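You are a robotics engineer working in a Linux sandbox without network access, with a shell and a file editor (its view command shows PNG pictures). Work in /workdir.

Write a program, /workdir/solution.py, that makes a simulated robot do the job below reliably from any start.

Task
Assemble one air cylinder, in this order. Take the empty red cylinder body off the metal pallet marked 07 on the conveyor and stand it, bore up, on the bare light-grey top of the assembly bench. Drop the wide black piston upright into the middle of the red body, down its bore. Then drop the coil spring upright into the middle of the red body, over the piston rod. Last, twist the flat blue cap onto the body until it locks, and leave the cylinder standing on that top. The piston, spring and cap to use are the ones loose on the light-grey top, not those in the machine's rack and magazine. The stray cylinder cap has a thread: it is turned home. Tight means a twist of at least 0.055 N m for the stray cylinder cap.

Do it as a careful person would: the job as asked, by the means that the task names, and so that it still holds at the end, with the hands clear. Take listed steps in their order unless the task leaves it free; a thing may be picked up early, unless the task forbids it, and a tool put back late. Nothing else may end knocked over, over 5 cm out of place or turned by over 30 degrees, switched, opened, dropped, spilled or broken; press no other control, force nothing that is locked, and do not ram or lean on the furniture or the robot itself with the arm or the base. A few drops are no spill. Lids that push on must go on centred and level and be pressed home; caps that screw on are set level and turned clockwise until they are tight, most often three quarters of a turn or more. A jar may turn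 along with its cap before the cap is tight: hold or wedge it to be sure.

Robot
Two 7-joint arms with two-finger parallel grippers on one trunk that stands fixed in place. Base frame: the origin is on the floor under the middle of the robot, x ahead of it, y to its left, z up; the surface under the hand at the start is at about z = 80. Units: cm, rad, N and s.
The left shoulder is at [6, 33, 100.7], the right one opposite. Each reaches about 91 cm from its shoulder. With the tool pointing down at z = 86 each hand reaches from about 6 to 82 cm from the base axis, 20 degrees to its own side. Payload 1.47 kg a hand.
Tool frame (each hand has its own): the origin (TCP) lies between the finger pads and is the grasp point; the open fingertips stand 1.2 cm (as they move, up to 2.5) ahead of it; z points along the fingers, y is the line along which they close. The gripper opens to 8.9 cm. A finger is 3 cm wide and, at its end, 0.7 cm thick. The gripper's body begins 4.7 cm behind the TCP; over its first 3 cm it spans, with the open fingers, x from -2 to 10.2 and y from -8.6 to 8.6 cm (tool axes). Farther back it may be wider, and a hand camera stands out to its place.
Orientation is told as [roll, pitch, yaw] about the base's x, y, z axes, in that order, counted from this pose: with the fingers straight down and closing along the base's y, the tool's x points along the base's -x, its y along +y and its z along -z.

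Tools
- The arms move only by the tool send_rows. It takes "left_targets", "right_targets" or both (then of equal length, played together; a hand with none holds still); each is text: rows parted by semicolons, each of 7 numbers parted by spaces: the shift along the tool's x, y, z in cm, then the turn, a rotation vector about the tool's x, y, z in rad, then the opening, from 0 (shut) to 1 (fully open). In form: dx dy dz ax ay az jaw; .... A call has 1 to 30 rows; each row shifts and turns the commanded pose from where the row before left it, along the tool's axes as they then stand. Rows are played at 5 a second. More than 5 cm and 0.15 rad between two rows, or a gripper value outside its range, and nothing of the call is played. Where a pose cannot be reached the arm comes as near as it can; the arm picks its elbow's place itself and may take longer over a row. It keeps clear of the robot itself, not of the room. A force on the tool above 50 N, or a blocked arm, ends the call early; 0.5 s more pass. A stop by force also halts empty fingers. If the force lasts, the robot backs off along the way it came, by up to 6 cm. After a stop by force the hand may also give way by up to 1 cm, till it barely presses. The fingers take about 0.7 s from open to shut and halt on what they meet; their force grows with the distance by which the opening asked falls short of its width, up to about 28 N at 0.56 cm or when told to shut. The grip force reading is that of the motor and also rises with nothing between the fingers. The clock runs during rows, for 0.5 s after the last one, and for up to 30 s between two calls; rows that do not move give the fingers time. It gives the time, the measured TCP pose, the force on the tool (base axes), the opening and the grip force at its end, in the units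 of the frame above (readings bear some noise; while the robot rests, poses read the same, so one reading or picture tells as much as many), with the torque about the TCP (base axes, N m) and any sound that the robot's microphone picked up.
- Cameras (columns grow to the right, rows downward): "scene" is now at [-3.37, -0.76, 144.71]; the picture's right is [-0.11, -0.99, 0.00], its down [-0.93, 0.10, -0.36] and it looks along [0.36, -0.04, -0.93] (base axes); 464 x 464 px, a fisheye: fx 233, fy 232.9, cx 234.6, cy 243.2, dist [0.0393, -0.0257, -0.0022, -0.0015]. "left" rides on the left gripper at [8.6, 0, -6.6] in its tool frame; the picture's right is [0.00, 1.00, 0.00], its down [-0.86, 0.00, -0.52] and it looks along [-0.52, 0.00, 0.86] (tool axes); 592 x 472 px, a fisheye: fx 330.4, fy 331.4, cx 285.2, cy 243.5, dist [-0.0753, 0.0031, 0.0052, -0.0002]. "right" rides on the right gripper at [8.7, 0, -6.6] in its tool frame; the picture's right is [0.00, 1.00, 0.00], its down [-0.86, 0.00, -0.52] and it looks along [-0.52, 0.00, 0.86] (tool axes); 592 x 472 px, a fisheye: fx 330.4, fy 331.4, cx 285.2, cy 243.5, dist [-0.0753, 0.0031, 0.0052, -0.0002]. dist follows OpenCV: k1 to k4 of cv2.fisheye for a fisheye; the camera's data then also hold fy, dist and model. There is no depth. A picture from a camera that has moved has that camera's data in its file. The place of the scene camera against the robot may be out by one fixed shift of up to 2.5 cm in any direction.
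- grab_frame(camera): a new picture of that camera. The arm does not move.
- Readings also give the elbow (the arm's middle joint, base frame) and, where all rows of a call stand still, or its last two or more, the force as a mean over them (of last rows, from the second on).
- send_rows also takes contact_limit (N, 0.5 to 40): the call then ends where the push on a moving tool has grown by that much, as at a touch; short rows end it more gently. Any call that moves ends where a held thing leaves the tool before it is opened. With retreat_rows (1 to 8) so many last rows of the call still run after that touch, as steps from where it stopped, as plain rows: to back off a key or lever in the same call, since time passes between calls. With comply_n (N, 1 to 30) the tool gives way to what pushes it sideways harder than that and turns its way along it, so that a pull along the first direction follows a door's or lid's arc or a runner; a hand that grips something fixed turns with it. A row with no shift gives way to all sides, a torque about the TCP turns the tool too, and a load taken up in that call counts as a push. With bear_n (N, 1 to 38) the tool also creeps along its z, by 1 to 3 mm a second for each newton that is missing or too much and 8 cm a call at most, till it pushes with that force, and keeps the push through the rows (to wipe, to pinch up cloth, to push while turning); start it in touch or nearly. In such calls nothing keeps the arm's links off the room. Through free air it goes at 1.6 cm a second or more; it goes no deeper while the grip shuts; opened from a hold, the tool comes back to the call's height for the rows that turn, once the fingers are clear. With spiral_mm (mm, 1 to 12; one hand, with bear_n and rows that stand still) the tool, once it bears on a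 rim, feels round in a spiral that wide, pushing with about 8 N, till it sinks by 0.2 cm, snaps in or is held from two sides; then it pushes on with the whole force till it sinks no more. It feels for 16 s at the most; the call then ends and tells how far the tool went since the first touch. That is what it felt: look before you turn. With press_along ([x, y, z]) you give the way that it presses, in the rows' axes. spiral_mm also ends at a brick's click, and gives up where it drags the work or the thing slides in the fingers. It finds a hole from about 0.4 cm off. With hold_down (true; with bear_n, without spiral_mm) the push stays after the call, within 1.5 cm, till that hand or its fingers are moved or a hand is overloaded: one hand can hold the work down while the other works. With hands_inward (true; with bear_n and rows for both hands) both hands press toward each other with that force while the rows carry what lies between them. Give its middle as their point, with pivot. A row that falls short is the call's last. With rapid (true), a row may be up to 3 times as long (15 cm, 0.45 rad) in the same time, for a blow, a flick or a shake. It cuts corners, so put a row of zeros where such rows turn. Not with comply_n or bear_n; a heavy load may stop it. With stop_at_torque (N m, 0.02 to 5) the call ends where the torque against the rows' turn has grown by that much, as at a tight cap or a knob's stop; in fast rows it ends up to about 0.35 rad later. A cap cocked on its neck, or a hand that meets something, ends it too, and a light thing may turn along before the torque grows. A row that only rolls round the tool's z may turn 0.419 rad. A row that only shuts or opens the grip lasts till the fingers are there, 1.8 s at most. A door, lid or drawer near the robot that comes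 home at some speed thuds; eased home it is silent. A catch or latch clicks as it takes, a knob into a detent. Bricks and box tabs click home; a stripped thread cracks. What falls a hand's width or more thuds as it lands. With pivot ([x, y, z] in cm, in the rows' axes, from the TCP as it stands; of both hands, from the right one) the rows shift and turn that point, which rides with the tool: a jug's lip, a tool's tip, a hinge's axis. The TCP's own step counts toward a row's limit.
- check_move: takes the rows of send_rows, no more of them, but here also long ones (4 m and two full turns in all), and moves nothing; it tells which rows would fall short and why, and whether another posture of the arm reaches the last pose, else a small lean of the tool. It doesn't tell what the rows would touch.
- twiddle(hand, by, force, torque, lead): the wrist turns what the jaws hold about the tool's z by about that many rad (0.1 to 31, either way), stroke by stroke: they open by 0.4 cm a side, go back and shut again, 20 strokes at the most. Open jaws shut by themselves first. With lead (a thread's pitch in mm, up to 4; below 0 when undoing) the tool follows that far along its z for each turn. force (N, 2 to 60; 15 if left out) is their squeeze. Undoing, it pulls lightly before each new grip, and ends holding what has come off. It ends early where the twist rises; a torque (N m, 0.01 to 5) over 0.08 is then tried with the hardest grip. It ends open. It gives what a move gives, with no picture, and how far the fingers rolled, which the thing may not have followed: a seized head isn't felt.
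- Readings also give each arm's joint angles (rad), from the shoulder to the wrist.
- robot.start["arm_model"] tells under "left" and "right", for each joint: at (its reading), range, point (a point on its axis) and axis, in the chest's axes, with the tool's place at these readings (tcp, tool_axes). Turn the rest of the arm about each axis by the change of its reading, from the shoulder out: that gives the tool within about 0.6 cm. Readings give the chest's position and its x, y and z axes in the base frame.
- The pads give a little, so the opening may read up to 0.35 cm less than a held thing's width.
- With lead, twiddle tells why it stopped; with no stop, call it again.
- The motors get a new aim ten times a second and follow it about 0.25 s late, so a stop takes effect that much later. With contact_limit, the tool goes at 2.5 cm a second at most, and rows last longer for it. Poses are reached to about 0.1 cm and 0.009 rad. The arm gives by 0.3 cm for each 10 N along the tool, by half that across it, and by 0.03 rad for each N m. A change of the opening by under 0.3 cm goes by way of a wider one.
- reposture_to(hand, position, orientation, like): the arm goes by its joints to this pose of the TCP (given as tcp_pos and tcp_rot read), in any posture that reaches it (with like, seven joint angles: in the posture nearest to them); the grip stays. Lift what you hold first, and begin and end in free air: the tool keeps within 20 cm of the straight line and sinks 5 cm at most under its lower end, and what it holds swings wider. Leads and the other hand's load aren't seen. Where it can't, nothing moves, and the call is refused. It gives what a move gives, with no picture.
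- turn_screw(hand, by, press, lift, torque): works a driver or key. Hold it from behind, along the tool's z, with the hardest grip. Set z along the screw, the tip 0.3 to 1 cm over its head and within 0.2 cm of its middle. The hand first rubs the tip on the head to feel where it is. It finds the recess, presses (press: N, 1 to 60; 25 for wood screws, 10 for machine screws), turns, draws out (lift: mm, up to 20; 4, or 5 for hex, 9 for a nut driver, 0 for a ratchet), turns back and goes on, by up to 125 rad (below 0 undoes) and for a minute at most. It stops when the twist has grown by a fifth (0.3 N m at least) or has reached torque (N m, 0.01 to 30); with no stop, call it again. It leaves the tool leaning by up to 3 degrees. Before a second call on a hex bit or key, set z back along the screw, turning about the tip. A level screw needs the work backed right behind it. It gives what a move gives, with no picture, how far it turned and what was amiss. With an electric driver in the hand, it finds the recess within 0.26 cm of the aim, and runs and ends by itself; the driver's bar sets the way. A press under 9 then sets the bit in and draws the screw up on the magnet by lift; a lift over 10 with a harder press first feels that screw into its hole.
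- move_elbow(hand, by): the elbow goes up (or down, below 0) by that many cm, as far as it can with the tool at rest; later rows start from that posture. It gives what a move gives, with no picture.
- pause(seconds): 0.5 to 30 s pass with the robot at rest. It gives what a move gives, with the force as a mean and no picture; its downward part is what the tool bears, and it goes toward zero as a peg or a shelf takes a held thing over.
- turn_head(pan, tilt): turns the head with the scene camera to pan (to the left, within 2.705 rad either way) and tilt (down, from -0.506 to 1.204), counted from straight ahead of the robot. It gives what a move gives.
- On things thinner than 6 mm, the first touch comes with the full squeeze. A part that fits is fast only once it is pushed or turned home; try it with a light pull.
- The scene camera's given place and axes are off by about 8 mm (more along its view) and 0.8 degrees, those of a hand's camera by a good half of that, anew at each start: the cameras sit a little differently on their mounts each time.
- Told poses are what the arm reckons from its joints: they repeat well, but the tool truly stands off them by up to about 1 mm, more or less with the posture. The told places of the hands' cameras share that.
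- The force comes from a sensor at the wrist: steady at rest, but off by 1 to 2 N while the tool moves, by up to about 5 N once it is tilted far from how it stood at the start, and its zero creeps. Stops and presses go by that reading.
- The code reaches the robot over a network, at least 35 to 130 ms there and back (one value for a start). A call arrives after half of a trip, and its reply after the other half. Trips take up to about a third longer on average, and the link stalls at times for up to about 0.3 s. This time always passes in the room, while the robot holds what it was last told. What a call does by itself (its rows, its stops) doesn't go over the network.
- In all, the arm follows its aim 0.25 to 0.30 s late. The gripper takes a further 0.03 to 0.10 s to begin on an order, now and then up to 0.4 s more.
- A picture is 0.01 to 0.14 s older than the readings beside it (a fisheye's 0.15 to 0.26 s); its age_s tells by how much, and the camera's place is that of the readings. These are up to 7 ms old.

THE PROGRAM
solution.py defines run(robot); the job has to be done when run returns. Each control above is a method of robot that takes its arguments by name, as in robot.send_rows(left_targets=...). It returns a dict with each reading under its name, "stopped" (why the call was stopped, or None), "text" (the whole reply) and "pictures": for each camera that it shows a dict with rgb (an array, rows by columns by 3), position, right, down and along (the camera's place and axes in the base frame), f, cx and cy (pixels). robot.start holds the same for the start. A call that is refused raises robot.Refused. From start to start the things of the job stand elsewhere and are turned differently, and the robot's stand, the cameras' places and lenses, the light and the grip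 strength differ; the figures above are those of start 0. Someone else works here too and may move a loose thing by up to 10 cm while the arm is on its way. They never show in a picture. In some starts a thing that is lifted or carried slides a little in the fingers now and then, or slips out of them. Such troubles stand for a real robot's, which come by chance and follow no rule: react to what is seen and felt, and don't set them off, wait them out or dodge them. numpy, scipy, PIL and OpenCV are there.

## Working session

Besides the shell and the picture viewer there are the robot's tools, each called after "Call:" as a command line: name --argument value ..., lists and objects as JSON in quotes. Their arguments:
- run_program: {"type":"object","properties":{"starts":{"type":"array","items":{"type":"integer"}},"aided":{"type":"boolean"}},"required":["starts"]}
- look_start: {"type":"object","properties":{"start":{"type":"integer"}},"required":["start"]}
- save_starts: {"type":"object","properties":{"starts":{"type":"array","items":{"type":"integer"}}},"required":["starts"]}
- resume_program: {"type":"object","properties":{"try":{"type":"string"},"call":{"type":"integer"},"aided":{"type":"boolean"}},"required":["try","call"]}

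Start 0 reads:
time: 0.0
left_tcp_pos: [34.95, 30.31, 113.89]
left_tcp_rot: [0.002, 0.0, -0.002]
left_force: [0.0, 0.0, 0.0]
left_wrist_torque: [0.0, 0.0, 0.0]
left_finger_gap: 8.88
left_grip_force: 0.0
left_joint angles: [0.709, -0.661, -0.375, 2.068, -0.23, 1.696, -2.765]
left_elbow: [-3.49, 43.7, 126.81]
right_tcp_pos: [31.25, -7.3, 124.22]
right_tcp_rot: [-0.002, 0.002, 0.0]
right_force: [0.0, 0.0, 0.0]
right_wrist_torque: [0.0, 0.0, 0.0]
right_finger_gap: 8.88
right_grip_force: 0.0
right_joint angles: [0.705, -0.225, 0.07, 1.463, 0.016, 1.904, -2.363]
right_elbow: [4.69, -33.61, 130.39]
chest position: [-0.01, -0.01, 100.69]
chest axes: [[1.0, 0.0, 0.0], [0.0, 1.0, 0.0], [0.0, 0.0, 1.0]]
head pan, tilt: [-0.112, 1.201]
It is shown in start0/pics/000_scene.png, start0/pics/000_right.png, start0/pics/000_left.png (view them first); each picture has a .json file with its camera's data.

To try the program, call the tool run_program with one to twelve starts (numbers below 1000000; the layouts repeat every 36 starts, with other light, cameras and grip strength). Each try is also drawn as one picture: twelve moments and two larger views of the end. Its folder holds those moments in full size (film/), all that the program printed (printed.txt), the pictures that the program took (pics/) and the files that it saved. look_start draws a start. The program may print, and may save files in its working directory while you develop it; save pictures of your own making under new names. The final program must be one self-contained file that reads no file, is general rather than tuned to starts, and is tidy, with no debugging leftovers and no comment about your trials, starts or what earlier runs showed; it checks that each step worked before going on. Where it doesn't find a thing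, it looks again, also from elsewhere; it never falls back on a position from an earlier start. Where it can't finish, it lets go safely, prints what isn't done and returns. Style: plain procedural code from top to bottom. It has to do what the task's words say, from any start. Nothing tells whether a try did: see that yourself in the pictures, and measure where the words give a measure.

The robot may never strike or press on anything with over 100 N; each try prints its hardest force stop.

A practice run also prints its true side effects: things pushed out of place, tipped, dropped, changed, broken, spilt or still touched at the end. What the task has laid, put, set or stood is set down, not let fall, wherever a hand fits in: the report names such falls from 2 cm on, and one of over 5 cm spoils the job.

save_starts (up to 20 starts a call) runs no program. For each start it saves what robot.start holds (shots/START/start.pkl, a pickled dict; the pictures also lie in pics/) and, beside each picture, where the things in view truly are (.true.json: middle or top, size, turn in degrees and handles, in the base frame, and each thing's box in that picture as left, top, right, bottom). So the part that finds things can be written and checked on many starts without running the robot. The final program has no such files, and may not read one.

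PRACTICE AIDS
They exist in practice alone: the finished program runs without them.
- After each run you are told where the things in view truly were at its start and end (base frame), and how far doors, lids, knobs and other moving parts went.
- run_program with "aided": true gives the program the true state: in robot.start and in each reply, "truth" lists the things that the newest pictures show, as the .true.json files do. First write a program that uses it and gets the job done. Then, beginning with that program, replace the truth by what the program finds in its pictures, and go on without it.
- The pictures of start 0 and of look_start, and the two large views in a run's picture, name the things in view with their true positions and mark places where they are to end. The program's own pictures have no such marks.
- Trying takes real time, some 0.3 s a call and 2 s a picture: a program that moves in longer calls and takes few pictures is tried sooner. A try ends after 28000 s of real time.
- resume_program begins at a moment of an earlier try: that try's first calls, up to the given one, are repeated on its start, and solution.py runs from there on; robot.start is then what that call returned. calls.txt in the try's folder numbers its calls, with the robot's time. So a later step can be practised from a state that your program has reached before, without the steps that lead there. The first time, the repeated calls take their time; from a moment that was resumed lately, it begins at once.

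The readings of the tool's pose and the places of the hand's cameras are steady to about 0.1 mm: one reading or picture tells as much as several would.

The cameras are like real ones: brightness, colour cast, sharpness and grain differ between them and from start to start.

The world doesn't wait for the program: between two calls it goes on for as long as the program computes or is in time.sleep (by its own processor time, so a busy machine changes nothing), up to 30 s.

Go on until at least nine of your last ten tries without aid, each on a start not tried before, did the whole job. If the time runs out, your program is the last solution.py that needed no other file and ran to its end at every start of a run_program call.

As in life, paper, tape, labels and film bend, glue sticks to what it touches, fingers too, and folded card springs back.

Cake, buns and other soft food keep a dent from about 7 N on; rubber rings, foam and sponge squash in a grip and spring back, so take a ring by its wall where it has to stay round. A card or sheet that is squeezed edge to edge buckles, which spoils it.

```bash
cd /workdir; ls -laR . | head -50; cat start0/pics/*.json; nproc; free -g; python3 -c "import cv2, numpy, scipy; print(cv2.__version__, numpy.__version__, scipy.__version__)"
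```

```text
.:
total 16
drwxr-xr-x  4 agent agent 4096 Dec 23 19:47 .
drwxr-xr-x 22 root  root  4096 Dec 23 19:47 ..
drwxr-xr-x  2 agent agent 4096 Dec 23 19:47 pics
drwxr-xr-x  3 agent agent 4096 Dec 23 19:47 start0

./pics:
total 8
drwxr-xr-x 2 agent agent 4096 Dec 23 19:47 .
drwxr-xr-x 4 agent agent 4096 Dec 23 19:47 ..

./start0:
total 12
drwxr-xr-x 3 agent agent 4096 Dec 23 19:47 .
drwxr-xr-x 4 agent agent 4096 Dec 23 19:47 ..
drwxr-xr-x 2 agent agent 4096 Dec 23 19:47 pics

./start0/pics:
total 1096
drwxr-xr-x 2 agent agent   4096 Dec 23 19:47 .
drwxr-xr-x 3 agent agent   4096 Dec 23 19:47 ..
-rw-r--r-- 1 agent agent    266 Jan  1  1970 000_left.json
-rw-r--r-- 1 agent agent 413081 Jan  1  1970 000_left.png
-rw-r--r-- 1 agent agent    270 Jan  1  1970 000_right.json
-rw-r--r-- 1 agent agent 368335 Jan  1  1970 000_right.png
-rw-r--r-- 1 agent agent    273 Jan  1  1970 000_scene.json
-rw-r--r-- 1 agent agent 316867 Jan  1  1970 000_scene.png
{"position": [26.22, 30.37, 120.51], "right": [0.0025, 1.0, 0.0016], "down": [0.8558, -0.003, 0.5173], "along": [0.5173, 0.0, -0.8558], "f": 330.4, "cx": 285.2, "cy": 243.5, "fy": 331.4, "dist": [-0.0753, 0.0031, 0.0052, -0.0002], "model": "fisheye", "age_s": 0.246}{"position": [22.53, -7.39, 130.9], "right": [0.0018, 1.0, -0.0009], "down": [0.8562, -0.001, 0.5166], "along": [0.5166, -0.0017, -0.8562], "f": 330.4, "cx": 285.2, "cy": 243.5, "fy": 331.4, "dist": [-0.0753, 0.0031, 0.0052, -0.0002], "model": "fisheye", "age_s": 0.185}{"position": [-3.37, -0.76, 144.71], "right": [-0.1108, -0.9938, 0.0], "down": [-0.9263, 0.1032, -0.3624], "along": [0.3601, -0.0401, -0.932], "f": 233.0, "cx": 234.6, "cy": 243.2, "fy": 232.9, "dist": [0.0393, -0.0257, -0.0022, -0.0015], "model": "fisheye", "age_s": 0.19}2
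               total        used        free      shared  buff/cache   available
Mem:               3           0           3           0           0           3
Swap:              0           0           0
4.12.0 2.3.5 1.16.1
```

View /workdir/start0/pics/000_scene.png

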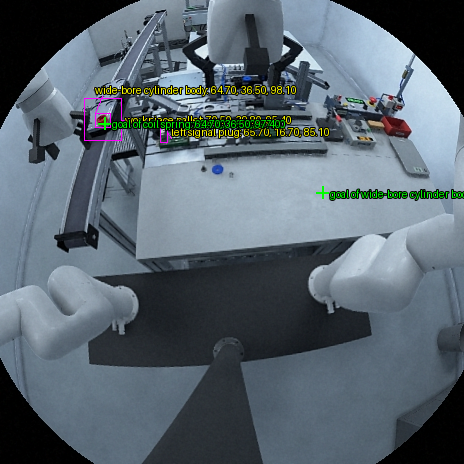

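View /workdir/start0/pics/000_right.png

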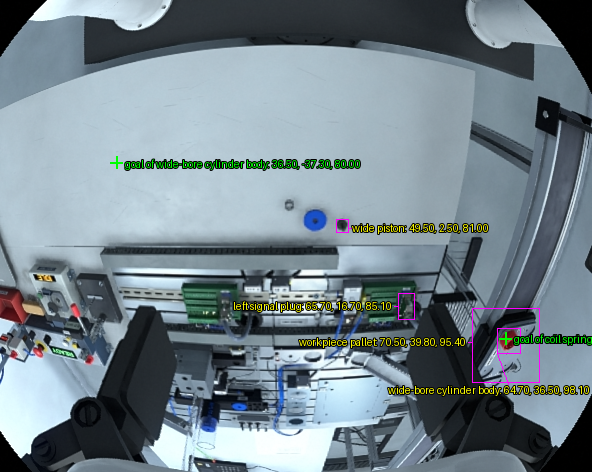

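View /workdir/start0/pics/000_left.png

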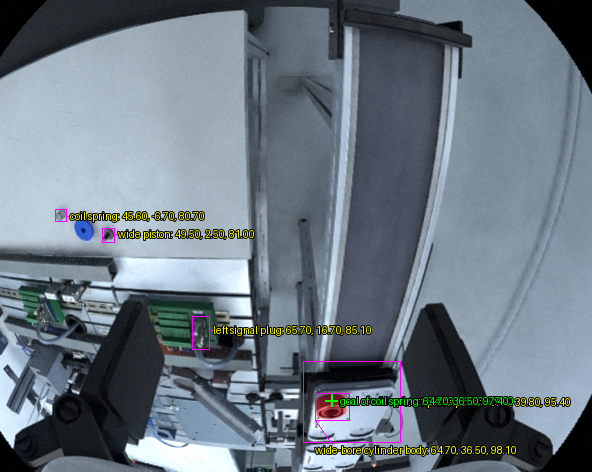

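Call:
save_starts --starts '[0,1,2,3,4,5,6,7,8,9,10,11,12,13,14,15,16,17,18,19]'

```text
shots/0: start.pkl, pics/000_scene.true.json, pics/000_right.true.json, pics/000_left.true.json
shots/1: start.pkl, pics/000_scene.true.json, pics/000_right.true.json, pics/000_left.true.json
shots/2: start.pkl, pics/000_scene.true.json, pics/000_right.true.json, pics/000_left.true.json
shots/3: start.pkl, pics/000_scene.true.json, pics/000_right.true.json, pics/000_left.true.json
shots/4: start.pkl, pics/000_scene.true.json, pics/000_right.true.json, pics/000_left.true.json
shots/5: start.pkl, pics/000_scene.true.json, pics/000_right.true.json, pics/000_left.true.json
shots/6: start.pkl, pics/000_scene.true.json, pics/000_right.true.json, pics/000_left.true.json
shots/7: start.pkl, pics/000_scene.true.json, pics/000_right.true.json, pics/000_left.true.json
shots/8: start.pkl, pics/000_scene.true.json, pics/000_right.true.json, pics/000_left.true.json
shots/9: start.pkl, pics/000_scene.true.json, pics/000_right.true.json, pics/000_left.true.json
shots/10: start.pkl, pics/000_scene.true.json, pics/000_right.true.json, pics/000_left.true.json
shots/11: start.pkl, pics/000_scene.true.json, pics/000_right.true.json, pics/000_left.true.json
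shots/12: start.pkl, pics/000_scene.true.json, pics/000_right.true.json, pics/000_left.true.json
shots/13: start.pkl, pics/000_scene.true.json, pics/000_right.true.json, pics/000_left.true.json
shots/14: start.pkl, pics/000_scene.true.json, pics/000_right.true.json, pics/000_left.true.json
shots/15: start.pkl, pics/000_scene.true.json, pics/000_right.true.json, pics/000_left.true.json
shots/16: start.pkl, pics/000_scene.true.json, pics/000_right.true.json, pics/000_left.true.json
shots/17: start.pkl, pics/000_scene.true.json, pics/000_right.true.json, pics/000_left.true.json
shots/18: start.pkl, pics/000_scene.true.json, pics/000_right.true.json, pics/000_left.true.json
shots/19: start.pkl, pics/000_scene.true.json, pics/000_right.true.json, pics/000_left.true.json
```

Call:
look_start --start 1

```text
time: 0.0
left_tcp_pos: [35.93, 29.19, 113.84]
left_tcp_rot: [0.0, 0.002, 0.002]
left_force: [0.0, 0.0, 0.0]
left_wrist_torque: [0.0, 0.0, 0.0]
left_finger_gap: 8.88
left_grip_force: 0.0
left_joint angles: [1.436, -0.911, -0.674, 2.007, -0.543, 1.878, -2.337]
left_elbow: [6.5, 53.9, 121.91]
right_tcp_pos: [38.43, -7.61, 118.0]
right_tcp_rot: [0.0, 0.0, 0.0]
right_force: [0.0, 0.0, 0.0]
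right_wrist_torque: [0.0, 0.0, 0.0]
right_finger_gap: 8.88
right_grip_force: 0.1
right_joint angles: [0.595, -0.155, 0.061, 1.592, 0.009, 1.703, -2.485]
right_elbow: [6.4, -32.42, 130.5]
chest position: [0.02, 0.0, 100.68]
chest axes: [[1.0, -0.0002, 0.0], [0.0002, 1.0, 0.0], [0.0, 0.0, 1.0]]
head pan, tilt: [-0.223, 1.051]
pictures: runs/002_start1/pics/000_scene.png, runs/002_start1/pics/000_right.png, runs/002_start1/pics/000_left.png
```

Call:
save_starts --starts '[20,21,22,23,24,25,26,27,28,29,30,31,32,33,34,35]'

```text
shots/20: start.pkl, pics/000_scene.true.json, pics/000_right.true.json, pics/000_left.true.json
shots/21: start.pkl, pics/000_scene.true.json, pics/000_right.true.json, pics/000_left.true.json
shots/22: start.pkl, pics/000_scene.true.json, pics/000_right.true.json, pics/000_left.true.json
shots/23: start.pkl, pics/000_scene.true.json, pics/000_right.true.json, pics/000_left.true.json
shots/24: start.pkl, pics/000_scene.true.json, pics/000_right.true.json, pics/000_left.true.json
shots/25: start.pkl, pics/000_scene.true.json, pics/000_right.true.json, pics/000_left.true.json
shots/26: start.pkl, pics/000_scene.true.json, pics/000_right.true.json, pics/000_left.true.json
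shots/27: start.pkl, pics/000_scene.true.json, pics/000_right.true.json, pics/000_left.true.json
shots/28: start.pkl, pics/000_scene.true.json, pics/000_right.true.json, pics/000_left.true.json
shots/29: start.pkl, pics/000_scene.true.json, pics/000_right.true.json, pics/000_left.true.json
shots/30: start.pkl, pics/000_scene.true.json, pics/000_right.true.json, pics/000_left.true.json
shots/31: start.pkl, pics/000_scene.true.json, pics/000_right.true.json, pics/000_left.true.json
shots/32: start.pkl, pics/000_scene.true.json, pics/000_right.true.json, pics/000_left.true.json
shots/33: start.pkl, pics/000_scene.true.json, pics/000_right.true.json, pics/000_left.true.json
shots/34: start.pkl, pics/000_scene.true.json, pics/000_right.true.json, pics/000_left.true.json
shots/35: start.pkl, pics/000_scene.true.json, pics/000_right.true.json, pics/000_left.true.json
```

```bash
cd /workdir; ls -R shots/0; for c in scene right left; do echo $c; cat shots/0/pics/000_$c.true.json; echo; done; python3 -c "
import pickle
d=pickle.load(open('shots/0/start.pkl','rb'))
for k,v in d.items():
    if k=='pictures':
        for c,p in v.items():
            print(c,{a:(b if a!='rgb' else b.shape) for a,b in p.items()})
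    else: print(repr(k),repr(v))
"
```

```text
shots/0:
pics
start.pkl

shots/0/pics:
000_left.json
000_left.png
000_left.true.json
000_right.json
000_right.png
000_right.true.json
000_scene.json
000_scene.png
000_scene.true.json
scene
{"time_s": 0.0, "things": [{"name": "wide-bore cylinder body", "centre": [64.7, 36.5, 98.1], "size": [4.0, 4.0, 2.5], "yaw": -78.0, "tilt": 0, "foot_top_z": [96.8, 99.3], "box": [95, 113, 110, 127]}, {"name": "bench top", "top": [36.5, -37.3, 80.0], "size": [124.0, 34.4], "yaw": -90.0}, {"name": "wide piston", "centre": [49.5, 2.5, 81.0], "size": [2.0, 2.0, 2.1], "yaw": -52.0, "tilt": 0, "foot_top_z": [80.0, 82.1]}, {"name": "coil spring", "centre": [45.6, -6.7, 80.7], "size": [1.5, 1.5, 1.4], "yaw": 93.0, "tilt": 0, "foot_top_z": [80.0, 81.4]}, {"name": "workpiece pallet", "centre": [70.5, 39.8, 95.4], "size": [12.2, 17.6, 4.1], "yaw": -90.0, "tilt": 0, "foot_top_z": [93.4, 97.5], "box": [84, 98, 121, 140]}, {"name": "left signal plug", "centre": [65.7, 16.7, 85.1], "size": [1.5, 5.4, 4.7], "yaw": -90.0, "tilt": 0, "foot_top_z": [82.8, 87.4], "box": [160, 128, 167, 142]}]}
right
{"time_s": 0.0, "things": [{"name": "wide-bore cylinder body", "centre": [64.7, 36.5, 98.1], "size": [4.0, 4.0, 2.5], "yaw": -78.0, "tilt": 0, "foot_top_z": [96.8, 99.3], "box": [497, 328, 520, 353]}, {"name": "bench top", "top": [36.5, -37.3, 80.0], "size": [124.0, 34.4], "yaw": -90.0}, {"name": "wide piston", "centre": [49.5, 2.5, 81.0], "size": [2.0, 2.0, 2.1], "yaw": -52.0, "tilt": 0, "foot_top_z": [80.0, 82.1], "box": [336, 219, 348, 232]}, {"name": "coil spring", "centre": [45.6, -6.7, 80.7], "size": [1.5, 1.5, 1.4], "yaw": 93.0, "tilt": 0, "foot_top_z": [80.0, 81.4]}, {"name": "workpiece pallet", "centre": [70.5, 39.8, 95.4], "size": [12.2, 17.6, 4.1], "yaw":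 -90.0, "tilt": 0, "foot_top_z": [93.4, 97.5], "box": [472, 308, 539, 382]}, {"name": "left signal plug", "centre": [65.7, 16.7, 85.1], "size": [1.5, 5.4, 4.7], "yaw": -90.0, "tilt": 0, "foot_top_z": [82.8, 87.4], "box": [398, 293, 414, 319]}]}
left
{"time_s": 0.0, "things": [{"name": "wide-bore cylinder body", "centre": [64.7, 36.5, 98.1], "size": [4.0, 4.0, 2.5], "yaw": -78.0, "tilt": 0, "foot_top_z": [96.8, 99.3], "box": [315, 393, 349, 420]}, {"name": "bench top", "top": [36.5, -37.3, 80.0], "size": [124.0, 34.4], "yaw": -90.0}, {"name": "wide piston", "centre": [49.5, 2.5, 81.0], "size": [2.0, 2.0, 2.1], "yaw": -52.0, "tilt": 0, "foot_top_z": [80.0, 82.1], "box": [102, 228, 114, 242]}, {"name": "coil spring", "centre": [45.6, -6.7, 80.7], "size": [1.5, 1.5, 1.4], "yaw": 93.0, "tilt": 0, "foot_top_z": [80.0, 81.4], "box": [55, 209, 66, 221]}, {"name": "workpiece pallet", "centre": [70.5, 39.8, 95.4], "size": [12.2, 17.6, 4.1], "yaw": -90.0, "tilt": 0, "foot_top_z": [93.4, 97.5], "box": [303, 361, 400, 442]}, {"name": "left signal plug", "centre": [65.7, 16.7, 85.1], "size": [1.5, 5.4, 4.7], "yaw": -90.0, "tilt": 0, "foot_top_z": [82.8, 87.4], "box": [192, 316, 209, 349]}]}
'stopped' None
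'text' 'time: 0.0\nleft_tcp_pos: [34.95, 30.31, 113.89]\nleft_tcp_rot: [0.002, 0.0, -0.002]\nleft_force: [0.0, 0.0, 0.0]\nleft_wrist_torque: [0.0, 0.0, 0.0]\nleft_finger_gap: 8.88\nleft_grip_force: 0.0\nleft_joint angles: [0.709, -0.661, -0.375, 2.068, -0.23, 1.696, -2.765]\nleft_elbow: [-3.49, 43.7, 126.81]\nright_tcp_pos: [31.25, -7.3, 124.22]\nright_tcp_rot: [-0.002, 0.002, 0.0]\nright_force: [0.0, 0.0, 0.0]\nright_wrist_torque: [0.0, 0.0, 0.0]\nright_finger_gap: 8.88\nright_grip_force: 0.0\nright_joint angles: [0.705, -0.225, 0.07, 1.463, 0.016, 1.904, -2.363]\nright_elbow: [4.69, -33.61, 130.39]\nchest position: [-0.01, -0.01, 100.69]\nchest axes: [[1.0, 0.0, 0.0], [0.0, 1.0, 0.0], [0.0, 0.0, 1.0]]\nhead pan, tilt: [-0.112, 1.201]'
'time' 0.0
'left_tcp_pos' [34.95, 30.31, 113.89]
'left_tcp_rot' [0.002, 0.0, -0.002]
'left_force' [0.0, 0.0, 0.0]
'left_wrist_torque' [0.0, 0.0, 0.0]
'left_finger_gap' 8.88
'left_grip_force' 0.0
'left_joint angles' [0.709, -0.661, -0.375, 2.068, -0.23, 1.696, -2.765]
'left_elbow' [-3.49, 43.7, 126.81]
'right_tcp_pos' [31.25, -7.3, 124.22]
'right_tcp_rot' [-0.002, 0.002, 0.0]
'right_force' [0.0, 0.0, 0.0]
'right_wrist_torque' [0.0, 0.0, 0.0]
'right_finger_gap' 8.88
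'right_grip_force' 0.0
'right_joint angles' [0.705, -0.225, 0.07, 1.463, 0.016, 1.904, -2.363]
'right_elbow' [4.69, -33.61, 130.39]
'chest position' [-0.01, -0.01, 100.69]
'chest axes' [[1.0, 0.0, 0.0], [0.0, 1.0, 0.0], [0.0, 0.0, 1.0]]
'head pan, tilt' [-0.112, 1.201]
scene {'position': array([ -3.37,  -0.76, 144.71]), 'right': array([-0.1108, -0.9938,  0.    ]), 'down': array([-0.9263,  0.1032, -0.3624]), 'along': array([ 0.3601, -0.0401, -0.932 ]), 'f': 233.0, 'cx': 234.6, 'cy': 243.2, 'fy': 232.9, 'dist': array([ 0.0393, -0.0257, -0.0022, -0.0015]), 'model': 'fisheye', 'age_s': 0.19, 'rgb': (464, 464, 3)}
right {'position': array([ 22.53,  -7.39, 130.9 ]), 'right': array([ 1.8e-03,  1.0e+00, -9.0e-04]), 'down': array([ 0.8562, -0.001 ,  0.5166]), 'along': array([ 0.5166, -0.0017, -0.8562]), 'f': 330.4, 'cx': 285.2, 'cy': 243.5, 'fy': 331.4, 'dist': array([-0.0753,  0.0031,  0.0052, -0.0002]), 'model': 'fisheye', 'age_s': 0.185, 'rgb': (472, 592, 3)}
left {'position': array([ 26.22,  30.37, 120.51]), 'right': array([0.0025, 1.    , 0.0016]), 'down': array([ 0.8558, -0.003 ,  0.5173]), 'along': array([ 0.5173,  0.    , -0.8558]), 'f': 330.4, 'cx': 285.2, 'cy': 243.5, 'fy': 331.4, 'dist': array([-0.0753,  0.0031,  0.0052, -0.0002]), 'model': 'fisheye', 'age_s': 0.246, 'rgb': (472, 592, 3)}
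'arm_model' {'left': {'at': [0.7093, -0.66096, -0.37594, 2.06891, -0.23021, 1.69611, -2.76478], 'range': [[-3.05433, 3.05433], [-2.02458, 2.05949], [-3.05433, 3.05433], [-0.05236, 3.15905], [-3.05433, 3.05433], [-1.65806, 3.10669], [-3.05433, 3.05433]], 'point': [[6.0, 33.0, 0.0], [6.0, 33.0, 0.0], [-7.65, 44.71, 23.13], [-3.47, 43.67, 26.13], [27.89, 33.1, 37.88], [27.89, 33.1, 37.88], [34.95, 30.31, 28.17]], 'axis': [[0.0, 0.0, -1.0], [0.6513, 0.7589, 0.0], [0.4658, -0.3998, -0.7894], [0.3859, 0.8946, -0.2254], [-0.9221, 0.3664, -0.1244], [0.3691, 0.9294, 0.001], [0.0002, -0.0012, 1.0]], 'slides': [False, False, False, False, False, False, False], 'tcp': [34.95, 30.32, 13.19], 'tool_axes': [[-1.0, 0.0013, 0.0002], [0.0013, 1.0, 0.0012], [-0.0002, 0.0012, -1.0]]}, 'right': {'at': [0.70459, -0.2248, 0.06999, 1.46311, 0.01641, 1.90415, -2.36318], 'range': [[-3.05433, 3.05433], [-2.02458, 2.05949], [-3.05433, 3.05433], [-0.05236, 3.15905], [-3.05433, 3.05433], [-1.65806, 3.10669], [-3.05433, 3.05433]], 'point': [[6.0, -33.0, 0.0], [6.0, -33.0, 0.0], [1.02, -37.23, 28.56], [4.68, -33.64, 29.73], [25.85, -12.6, 48.22], [25.85, -12.6, 48.22], [31.25, -7.27, 38.51]], 'axis': [[0.0, 0.0, 1.0], [-0.6477, 0.7619, 0.0], [-0.1698, -0.1444, 0.9748], [-0.698, 0.7159, -0.0156], [0.6734, 0.6636, 0.3259], [-0.7019, 0.7123, -0.0001], [-0.001, -0.0011, -1.0]], 'slides': [False, False, False, False, False, False, False], 'tcp': [31.24, -7.29, 23.53], 'tool_axes': [[-1.0, 0.0004, 0.001], [0.0004, 1.0, -0.0011], [-0.001, -0.0011, -1.0]]}}
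```

```bash
cd /workdir; cat > tab.py <<'E'
import json,pickle,glob
for s in range(36):
    d=pickle.load(open(f'shots/{s}/start.pkl','rb'))
    T={}
    for c in ['scene','right','left']:
        for t in json.load(open(f'shots/{s}/pics/000_{c}.true.json'))['things']:
            T[t['name']]=t
    print(s,'L',d['left_tcp_pos'],'R',d['right_tcp_pos'],d['head pan, tilt'], d['left_tcp_rot'], d['right_tcp_rot'])
    for n,t in T.items():
        print('    ',n,t.get('centre',t.get('top')),t['size'],t['yaw'],t.get('tilt'))
E
python3 tab.py
```

```text
0 L [34.95, 30.31, 113.89] R [31.25, -7.3, 124.22] [-0.112, 1.201] [0.002, 0.0, -0.002] [-0.002, 0.002, 0.0]
     wide-bore cylinder body [64.7, 36.5, 98.1] [4.0, 4.0, 2.5] -78.0 0
     bench top [36.5, -37.3, 80.0] [124.0, 34.4] -90.0 None
     wide piston [49.5, 2.5, 81.0] [2.0, 2.0, 2.1] -52.0 0
     coil spring [45.6, -6.7, 80.7] [1.5, 1.5, 1.4] 93.0 0
     workpiece pallet [70.5, 39.8, 95.4] [12.2, 17.6, 4.1] -90.0 0
     left signal plug [65.7, 16.7, 85.1] [1.5, 5.4, 4.7] -90.0 0
1 L [35.93, 29.19, 113.84] R [38.43, -7.61, 118.0] [-0.223, 1.051] [0.0, 0.002, 0.002] [0.0, 0.0, 0.0]
     wide-bore cylinder body [64.8, 36.5, 98.1] [4.0, 4.0, 2.5] -78.0 0
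     bench top [36.5, -37.3, 80.0] [124.0, 34.4] -90.0 None
     wide piston [43.9, 11.2, 81.0] [2.0, 2.0, 2.1] 154.0 0
     coil spring [39.8, -14.1, 80.7] [1.5, 1.5, 1.4] 161.0 0
     stray cylinder cap [48.5, -2.3, 80.4] [4.0, 4.0, 0.8] -90.0 0
     workpiece pallet [70.5, 39.8, 95.4] [12.2, 17.6, 4.1] -90.0 0Traceback (most recent call last):
  File "/workdir/tab.py", line 10, in <module>
    print('    ',n,t.get('centre',t.get('top')),t['size'],t['yaw'],t.get('tilt'))
                                                ~^^^^^^^^
KeyError: 'size'
```

```bash
cd /workdir; cat > tab.py <<'E'
import json,pickle,glob
for s in range(36):
    d=pickle.load(open(f'shots/{s}/start.pkl','rb'))
    T={}
    for c in ['scene','right','left']:
        for t in json.load(open(f'shots/{s}/pics/000_{c}.true.json'))['things']:
            T[t['name']]=t
    print(s,'L',d['left_tcp_pos'],'R',d['right_tcp_pos'],d['head pan, tilt'])
    o=''
    for n,t in T.items():
        if 'size' not in t:
            if s<3: print('   ',t)
            continue
        o+=f" | {n.split()[-1]} {t.get('centre',t.get('top'))} {t['yaw']:.0f}" + (f" tilt {t['tilt']}" if t.get('tilt') else '')
    print('   ',o)
E
python3 tab.py; cat shots/1/pics/000_right.true.json
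```

```text
0 L [34.95, 30.31, 113.89] R [31.25, -7.3, 124.22] [-0.112, 1.201]
     | body [64.7, 36.5, 98.1] -78 | top [36.5, -37.3, 80.0] -90 | piston [49.5, 2.5, 81.0] -52 | spring [45.6, -6.7, 80.7] 93 | pallet [70.5, 39.8, 95.4] -90 | plug [65.7, 16.7, 85.1] -90
1 L [35.93, 29.19, 113.84] R [38.43, -7.61, 118.0] [-0.223, 1.051]
    {'name': 'right plug front thumb screw', 'centre': [63.4, -18.8, 86.0], 'handles': [[63.4, -18.8, 86.6]], 'moves': 'turns', 'axis': [0.0, 0.0, 1.0], 'pivot': [63.4, -18.8, 86.6], 'now': 0.0, 'shut_open': [0.0, 270.0], 'box': [38, 301, 46, 312]}
    {'name': 'left signal cable', 'centre': [69.0, 20.1, 85.8], 'corners': [[71.2, 21.5, 79.4], [70.8, 21.9, 82.8], [65.7, 16.7, 87.5], [65.7, 16.7, 87.5]], 'top_z': 89.6, 'box': [200, 329, 248, 366]}
    {'name': 'right signal cable', 'centre': [69.1, -16.1, 86.2], 'corners': [[72.2, -15.1, 79.4], [71.8, -15.0, 80.4], [65.7, -18.8, 87.5], [65.7, -18.8, 87.5]], 'top_z': 90.5, 'box': [38, 312, 88, 350]}
     | body [64.8, 36.5, 98.1] -78 | top [36.5, -37.3, 80.0] -90 | piston [43.9, 11.2, 81.0] 154 | spring [39.8, -14.1, 80.7] 161 | cap [48.5, -2.3, 80.4] -90 | pallet [70.5, 39.8, 95.4] -90 | plug [65.7, 16.7, 85.1] -90 | plug [65.7, -18.8, 85.1] -90
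2 L [27.6, 66.72, 117.08] R [31.57, -5.64, 123.48] [0.319, 0.941]
     | body [64.7, 36.5, 98.1] -78 | top [36.5, -37.3, 80.0] -90 | piston [34.4, 11.8, 81.0] -77 | spring [40.9, -10.4, 80.7] 163
3 L [47.23, 43.75, 116.11] R [38.79, -5.24, 113.45] [-0.356, 0.848]
     | body [64.8, 36.5, 98.1] -78 | top [36.5, -37.3, 80.0] -90 | piston [47.0, 22.6, 81.0] 34 | spring [30.1, 15.1, 80.7] -122 | pallet [70.5, 39.8, 95.4] -90 | cap [48.5, -2.3, 80.4] -90 | plug [65.7, -18.8, 85.1] -90
4 L [34.04, 31.28, 115.16] R [39.09, -2.78, 118.05] [-0.019, 1.019]
     | body [64.7, 36.5, 98.1] -78 | top [36.5, -37.3, 80.0] -90 | piston [54.1, 9.7, 81.0] 109 | spring [27.0, 16.3, 80.7] -171 | cap [48.5, -2.3, 80.4] -90 | pallet [70.5, 39.8, 95.4] -90
5 L [26.32, 67.5, 120.26] R [32.03, -2.09, 122.74] [-0.003, 1.194]
     | body [74.8, 36.5, 98.1] -78 | top [46.5, -37.3, 80.0] -90 | piston [42.0, 22.7, 81.0] -13 | spring [50.1, 18.1, 80.7] 37
6 L [26.21, 67.58, 118.54] R [32.06, -0.3, 122.53] [-0.141, 1.201]
     | body [69.8, 36.5, 98.1] -78 | top [41.5, -37.3, 80.0] -90 | piston [51.5, 17.3, 81.0] -173 | spring [48.1, 19.0, 80.7] 134
7 L [27.23, 66.97, 123.29] R [39.14, -1.99, 118.2] [0.344, 0.616]
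     | body [64.8, 36.5, 98.1] -78 | top [36.5, -37.3, 80.0] -90 | piston [47.2, 9.3, 81.0] -89 | spring [52.2, 3.5, 80.7] -81 | cap [48.5, -2.3, 80.4] -90
8 L [26.79, 67.2, 116.3] R [45.87, -6.33, 118.26] [0.215, 1.112]
     | body [64.7, 36.5, 98.1] -78 | top [36.5, -37.3, 80.0] -90 | piston [42.4, 20.2, 81.0] 3 | spring [39.0, -6.8, 80.7] -7 | cap [48.5, -2.3, 80.4] -90 | plug [65.7, -18.8, 85.1] -90
9 L [30.56, 24.63, 117.67] R [31.82, -3.9, 116.0] [-0.038, 1.157]
     | body [64.8, 36.5, 98.1] -78 | top [36.5, -37.3, 80.0] -90 | piston [37.9, -7.9, 81.0] -57 | spring [31.5, -2.5, 80.7] 86 | cap [48.5, -2.3, 80.4] -90
10 L [38.17, 36.65, 114.88] R [31.92, -2.6, 117.59] [-0.237, 0.946]
     | body [69.8, 41.5, 98.1] -78 | top [41.5, -32.3, 80.0] -90 | piston [35.2, 27.0, 81.0] 62 | spring [31.3, 14.8, 80.7] 98 | pallet [75.5, 44.8, 95.4] -90 | cap [53.5, 2.7, 80.4] -90
11 L [30.48, 24.68, 116.19] R [38.61, -6.32, 120.48] [0.124, 1.094]
     | body [69.8, 36.5, 98.1] -78 | top [41.5, -37.3, 80.0] -90 | piston [37.6, 17.7, 81.0] 170 | spring [44.5, -9.6, 80.7] -6 | cap [53.5, -2.3, 80.4] -90
12 L [39.08, 34.58, 118.88] R [31.8, -3.8, 115.78] [0.093, 0.637]
     | body [64.8, 36.5, 98.1] -78 | top [36.5, -37.3, 80.0] -90 | piston [27.1, 19.8, 81.0] 72 | spring [37.1, -10.9, 80.7] 53 | cap [48.5, -2.3, 80.4] -90 | pallet [70.5, 39.8, 95.4] -90
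13 L [31.6, 23.27, 115.36] R [45.85, -6.39, 119.37] [-0.145, 0.951]
     | body [69.8, 36.5, 98.1] -78 | top [41.5, -37.3, 80.0] -90 | piston [49.4, 8.5, 81.0] 55 | spring [37.0, 10.9, 80.7] 21 | cap [53.5, -2.3, 80.4] -90 | plug [70.7, -18.8, 85.1] -90
14 L [27.82, 66.59, 118.73] R [38.26, -8.31, 120.69] [-0.26, 1.168]
     | body [64.8, 36.5, 98.1] -78 | top [36.5, -37.3, 80.0] -90 | piston [53.3, 3.5, 81.0] -115 | spring [40.1, -0.5, 80.7] 110 | cap [48.5, -2.3, 80.4] -90
15 L [28.93, 26.4, 121.54] R [38.73, -5.68, 121.86] [-0.096, 0.744]
     | body [64.8, 36.5, 98.1] -78 | top [36.5, -37.3, 80.0] -90 | piston [52.9, -7.2, 81.0] -65 | spring [30.0, 23.0, 80.7] -173 | cap [48.5, -2.3, 80.4] -90
16 L [28.69, 66.03, 117.84] R [31.8, -4.09, 117.7] [0.0, 0.777]
     | body [64.8, 36.5, 98.1] -78 | top [36.5, -37.3, 80.0] -90 | piston [36.7, 1.5, 81.0] 123 | spring [51.0, -12.0, 80.7] -40 | cap [48.5, -2.3, 80.4] -90
17 L [28.15, 27.23, 119.06] R [32.0, -0.87, 121.04] [-0.133, 1.201]
     | body [64.7, 36.5, 98.1] -78 | top [36.5, -37.3, 80.0] -90 | piston [45.4, 15.3, 81.0] 140 | spring [35.8, 17.7, 80.7] 87 | cap [48.5, -2.3, 80.4] -90
18 L [26.27, 67.49, 117.41] R [31.94, -2.27, 120.31] [-0.298, 1.201]
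     | body [64.7, 36.5, 98.1] -78 | top [36.5, -37.3, 80.0] -90 | piston [51.5, 22.5, 81.0] -35 | spring [54.4, 4.9, 80.7] 124 | cap [48.5, -2.3, 80.4] -90
19 L [30.28, 24.89, 119.38] R [31.99, -1.35, 119.35] [0.134, 1.038]
     | body [69.7, 36.5, 98.1] -78 | top [41.5, -37.3, 80.0] -90 | piston [43.5, 18.7, 81.0] 86 | spring [56.6, 10.9, 80.7] 109 | cap [53.5, -2.3, 80.4] -90
20 L [25.89, 67.79, 119.26] R [38.38, -7.54, 121.91] [-0.112, 1.201]
     | body [64.8, 36.5, 98.1] -78 | top [36.5, -37.3, 80.0] -90 | piston [24.8, 17.0, 81.0] 107 | spring [32.9, 1.2, 80.7] 146 | cap [48.5, -2.3, 80.4] -90
21 L [35.26, 29.95, 116.07] R [38.45, -7.33, 122.06] [-0.127, 0.78]
     | body [64.8, 36.5, 98.1] -78 | top [36.5, -37.3, 80.0] -90 | piston [44.3, 2.7, 81.0] 138 | spring [50.0, -8.6, 80.7] 73 | pallet [70.5, 39.8, 95.4] -90 | cap [48.5, -2.3, 80.4] -90
22 L [28.11, 66.4, 119.49] R [38.48, -7.54, 120.01] [-0.126, 0.717]
     | body [69.8, 36.5, 98.1] -78 | top [41.5, -37.3, 80.0] -90 | piston [45.9, 0.4, 81.0] 74 | spring [40.8, 4.4, 80.7] 146 | cap [53.5, -2.3, 80.4] -90
23 L [28.1, 27.26, 119.44] R [31.71, -4.26, 116.44] [0.227, 0.991]
     | body [64.8, 36.5, 98.1] -78 | top [36.5, -37.3, 80.0] -90 | piston [30.1, 22.6, 81.0] -108 | spring [50.5, 13.0, 80.7] -164 | cap [48.5, -2.3, 80.4] -90
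24 L [33.66, 31.76, 113.95] R [31.94, -2.8, 114.58] [0.03, 0.731]
     | body [64.7, 36.5, 98.1] -78 | top [36.5, -37.3, 80.0] -90 | piston [52.5, 15.7, 81.0] -34 | spring [32.1, 22.1, 80.7] 45 | cap [48.5, -2.3, 80.4] -90 | pallet [70.5, 39.8, 95.4] -90
25 L [25.75, 67.87, 123.17] R [31.99, -2.26, 117.38] [-0.152, 1.127]
     | body [64.8, 36.5, 98.1] -78 | top [36.5, -37.3, 80.0] -90 | piston [43.5, 6.7, 81.0] 67 | spring [28.0, 18.0, 80.7] -47 | cap [48.5, -2.3, 80.4] -90
26 L [30.6, 24.34, 116.45] R [38.84, -5.14, 118.69] [0.332, 1.161]
     | body [69.8, 41.5, 98.1] -78 | top [41.5, -32.3, 80.0] -90 | piston [58.6, 22.9, 81.0] -45 | spring [31.4, 15.6, 80.7] 42 | cap [53.5, 2.7, 80.4] -90
27 L [28.61, 26.76, 118.86] R [38.63, -6.39, 114.7] [0.059, 0.956]
     | body [64.8, 36.5, 98.1] -78 | top [36.5, -37.3, 80.0] -90 | piston [49.4, 4.7, 81.0] -110 | spring [34.1, 5.7, 80.7] 86 | cap [48.5, -2.3, 80.4] -90 | plug [65.7, -18.8, 85.1] -90
28 L [38.2, 31.37, 123.95] R [38.16, -8.87, 121.28] [0.164, 0.923]
     | body [64.8, 36.5, 98.1] -78 | top [36.5, -37.3, 80.0] -90 | piston [43.6, 3.2, 81.0] -51 | spring [47.6, 11.0, 80.7] 129 | cap [48.5, -2.3, 80.4] -90 | pallet [70.5, 39.8, 95.4] -90
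29 L [25.67, 67.91, 119.32] R [31.96, -2.24, 120.07] [-0.354, 0.749]
     | body [64.8, 36.5, 98.1] -78 | top [36.5, -37.3, 80.0] -90 | piston [44.2, 7.0, 81.0] -112 | spring [33.3, 21.1, 80.7] -104 | cap [48.5, -2.3, 80.4] -90
30 L [36.72, 28.21, 123.34] R [45.86, -6.36, 119.96] [0.044, 0.627]
     | body [64.7, 36.5, 98.1] -78 | top [36.5, -37.3, 80.0] -90 | piston [31.2, 12.0, 81.0] -10 | spring [29.9, -0.5, 80.7] 98 | cap [48.5, -2.3, 80.4] -90 | plug [65.7, -18.8, 85.1] -90
31 L [36.22, 28.82, 113.64] R [31.8, -3.88, 115.2] [0.037, 0.744]
     | body [69.8, 36.5, 98.1] -78 | top [41.5, -37.3, 80.0] -90 | piston [40.0, 19.3, 81.0] -32 | spring [48.5, 13.5, 80.7] 68 | cap [53.5, -2.3, 80.4] -90 | pallet [75.5, 39.8, 95.4] -90
32 L [34.2, 31.19, 122.35] R [31.42, -6.45, 123.58] [-0.038, 0.679]
     | body [64.8, 36.5, 98.1] -78 | top [36.5, -37.3, 80.0] -90 | piston [43.3, 2.6, 81.0] -69 | spring [27.9, 17.8, 80.7] 49
33 L [27.14, 67.0, 121.15] R [39.11, -1.73, 113.55] [0.386, 0.981]
     | body [64.7, 36.5, 98.1] -78 | top [36.5, -37.3, 80.0] -90 | piston [45.4, 19.1, 81.0] 146 | spring [47.0, -7.3, 80.7] 10 | cap [48.5, -2.3, 80.4] -90 | plug [65.7, -18.8, 85.1] -90 | plug [65.7, 16.7, 85.1] -90
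34 L [27.96, 27.44, 118.7] R [38.39, -7.76, 121.57] [-0.208, 0.602]
     | body [69.8, 36.5, 98.1] -78 | top [41.5, -37.3, 80.0] -90 | piston [57.9, 20.2, 81.0] 169 | spring [33.8, 11.8, 80.7] -27 | cap [53.5, -2.3, 80.4] -90
35 L [45.1, 39.49, 115.25] R [38.17, -8.71, 121.7] [-0.007, 0.824]
     | body [64.8, 36.5, 98.1] -78 | top [36.5, -37.3, 80.0] -90 | piston [43.1, 1.1, 81.0] -32 | spring [39.4, 2.4, 80.7] 110 | pallet [70.5, 39.8, 95.4] -90 | cap [48.5, -2.3, 80.4] -90 | plug [65.7, 16.7, 85.1] -90
{"time_s": 0.0, "things": [{"name": "wide-bore cylinder body", "centre": [64.8, 36.5, 98.1], "size": [4.0, 4.0, 2.5], "yaw": -78.0, "tilt": 0, "foot_top_z": [96.8, 99.3], "box": [526, 322, 550, 350]}, {"name": "bench top", "top": [36.5, -37.3, 80.0], "size": [124.0, 34.4], "yaw": -90.0}, {"name": "wide piston", "centre": [43.9, 11.2, 81.0], "size": [2.0, 2.0, 2.1], "yaw": 154.0, "tilt": 0, "foot_top_z": [80.0, 82.1], "box": [404, 163, 418, 177]}, {"name": "coil spring", "centre": [39.8, -14.1, 80.7], "size": [1.5, 1.5, 1.4], "yaw": 161.0, "tilt": 0, "foot_top_z": [80.0, 81.4], "box": [230, 134, 243, 147]}, {"name": "stray cylinder cap", "centre": [48.5, -2.3, 80.4], "size": [4.0, 4.0, 0.8], "yaw": -90.0, "tilt": 0, "foot_top_z": [80.0, 80.8], "box": [307, 184, 336, 210]}, {"name": "workpiece pallet", "centre": [70.5, 39.8, 95.4], "size": [12.2, 17.6, 4.1], "yaw": -90.0, "tilt": 0, "foot_top_z": [93.4, 97.5], "box": [488, 300, 568, 385]}, {"name": "right plug front thumb screw", "centre": [63.4, -18.8, 86.0], "handles": [[63.4, -18.8, 86.6]], "moves": "turns", "axis": [0.0, 0.0, 1.0], "pivot": [63.4, -18.8, 86.6], "now": 0.0, "shut_open": [0.0, 270.0]}, {"name": "left signal plug", "centre": [65.7, 16.7, 85.1], "size": [1.5, 5.4, 4.7], "yaw": -90.0, "tilt": 0, "foot_top_z":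 [82.8, 87.4], "box": [415, 284, 434, 314]}, {"name": "left signal cable", "centre": [69.0, 20.1, 85.8], "corners": [[71.2, 21.5, 79.4], [70.8, 21.9, 82.8], [65.7, 16.7, 87.5], [65.7, 16.7, 87.5]], "top_z": 89.6}, {"name": "right signal plug", "centre": [65.7, -18.8, 85.1], "size": [1.5, 5.4, 4.7], "yaw": -90.0, "tilt": 0, "foot_top_z": [82.8, 87.4], "box": [209, 288, 225, 321]}, {"name": "right signal cable", "centre": [69.1, -16.1, 86.2], "corners": [[72.2, -15.1, 79.4], [71.8, -15.0, 80.4], [65.7, -18.8, 87.5], [65.7, -18.8, 87.5]], "top_z": 90.5, "box": [211, 310, 248, 343]}]}
```

```bash
cd /workdir; mkdir -p v; cat > up.py <<'E'
import sys,cv2
# up.py in out x0 y0 x1 y1 scale
a=sys.argv
im=cv2.imread(a[1])
if len(a)>4:
    x0,y0,x1,y1=map(int,a[3:7]); s=float(a[7])
    im=im[y0:y1,x0:x1]
else: s=float(a[3])
cv2.imwrite(a[2],cv2.resize(im,None,fx=s,fy=s,interpolation=cv2.INTER_CUBIC))
E
python3 up.py shots/3/pics/000_left.png v/a.png 2; python3 up.py shots/1/pics/000_right.png v/b.png 2; python3 up.py shots/7/pics/000_scene.png v/c.png 2.2
```

```text
(no output)
```

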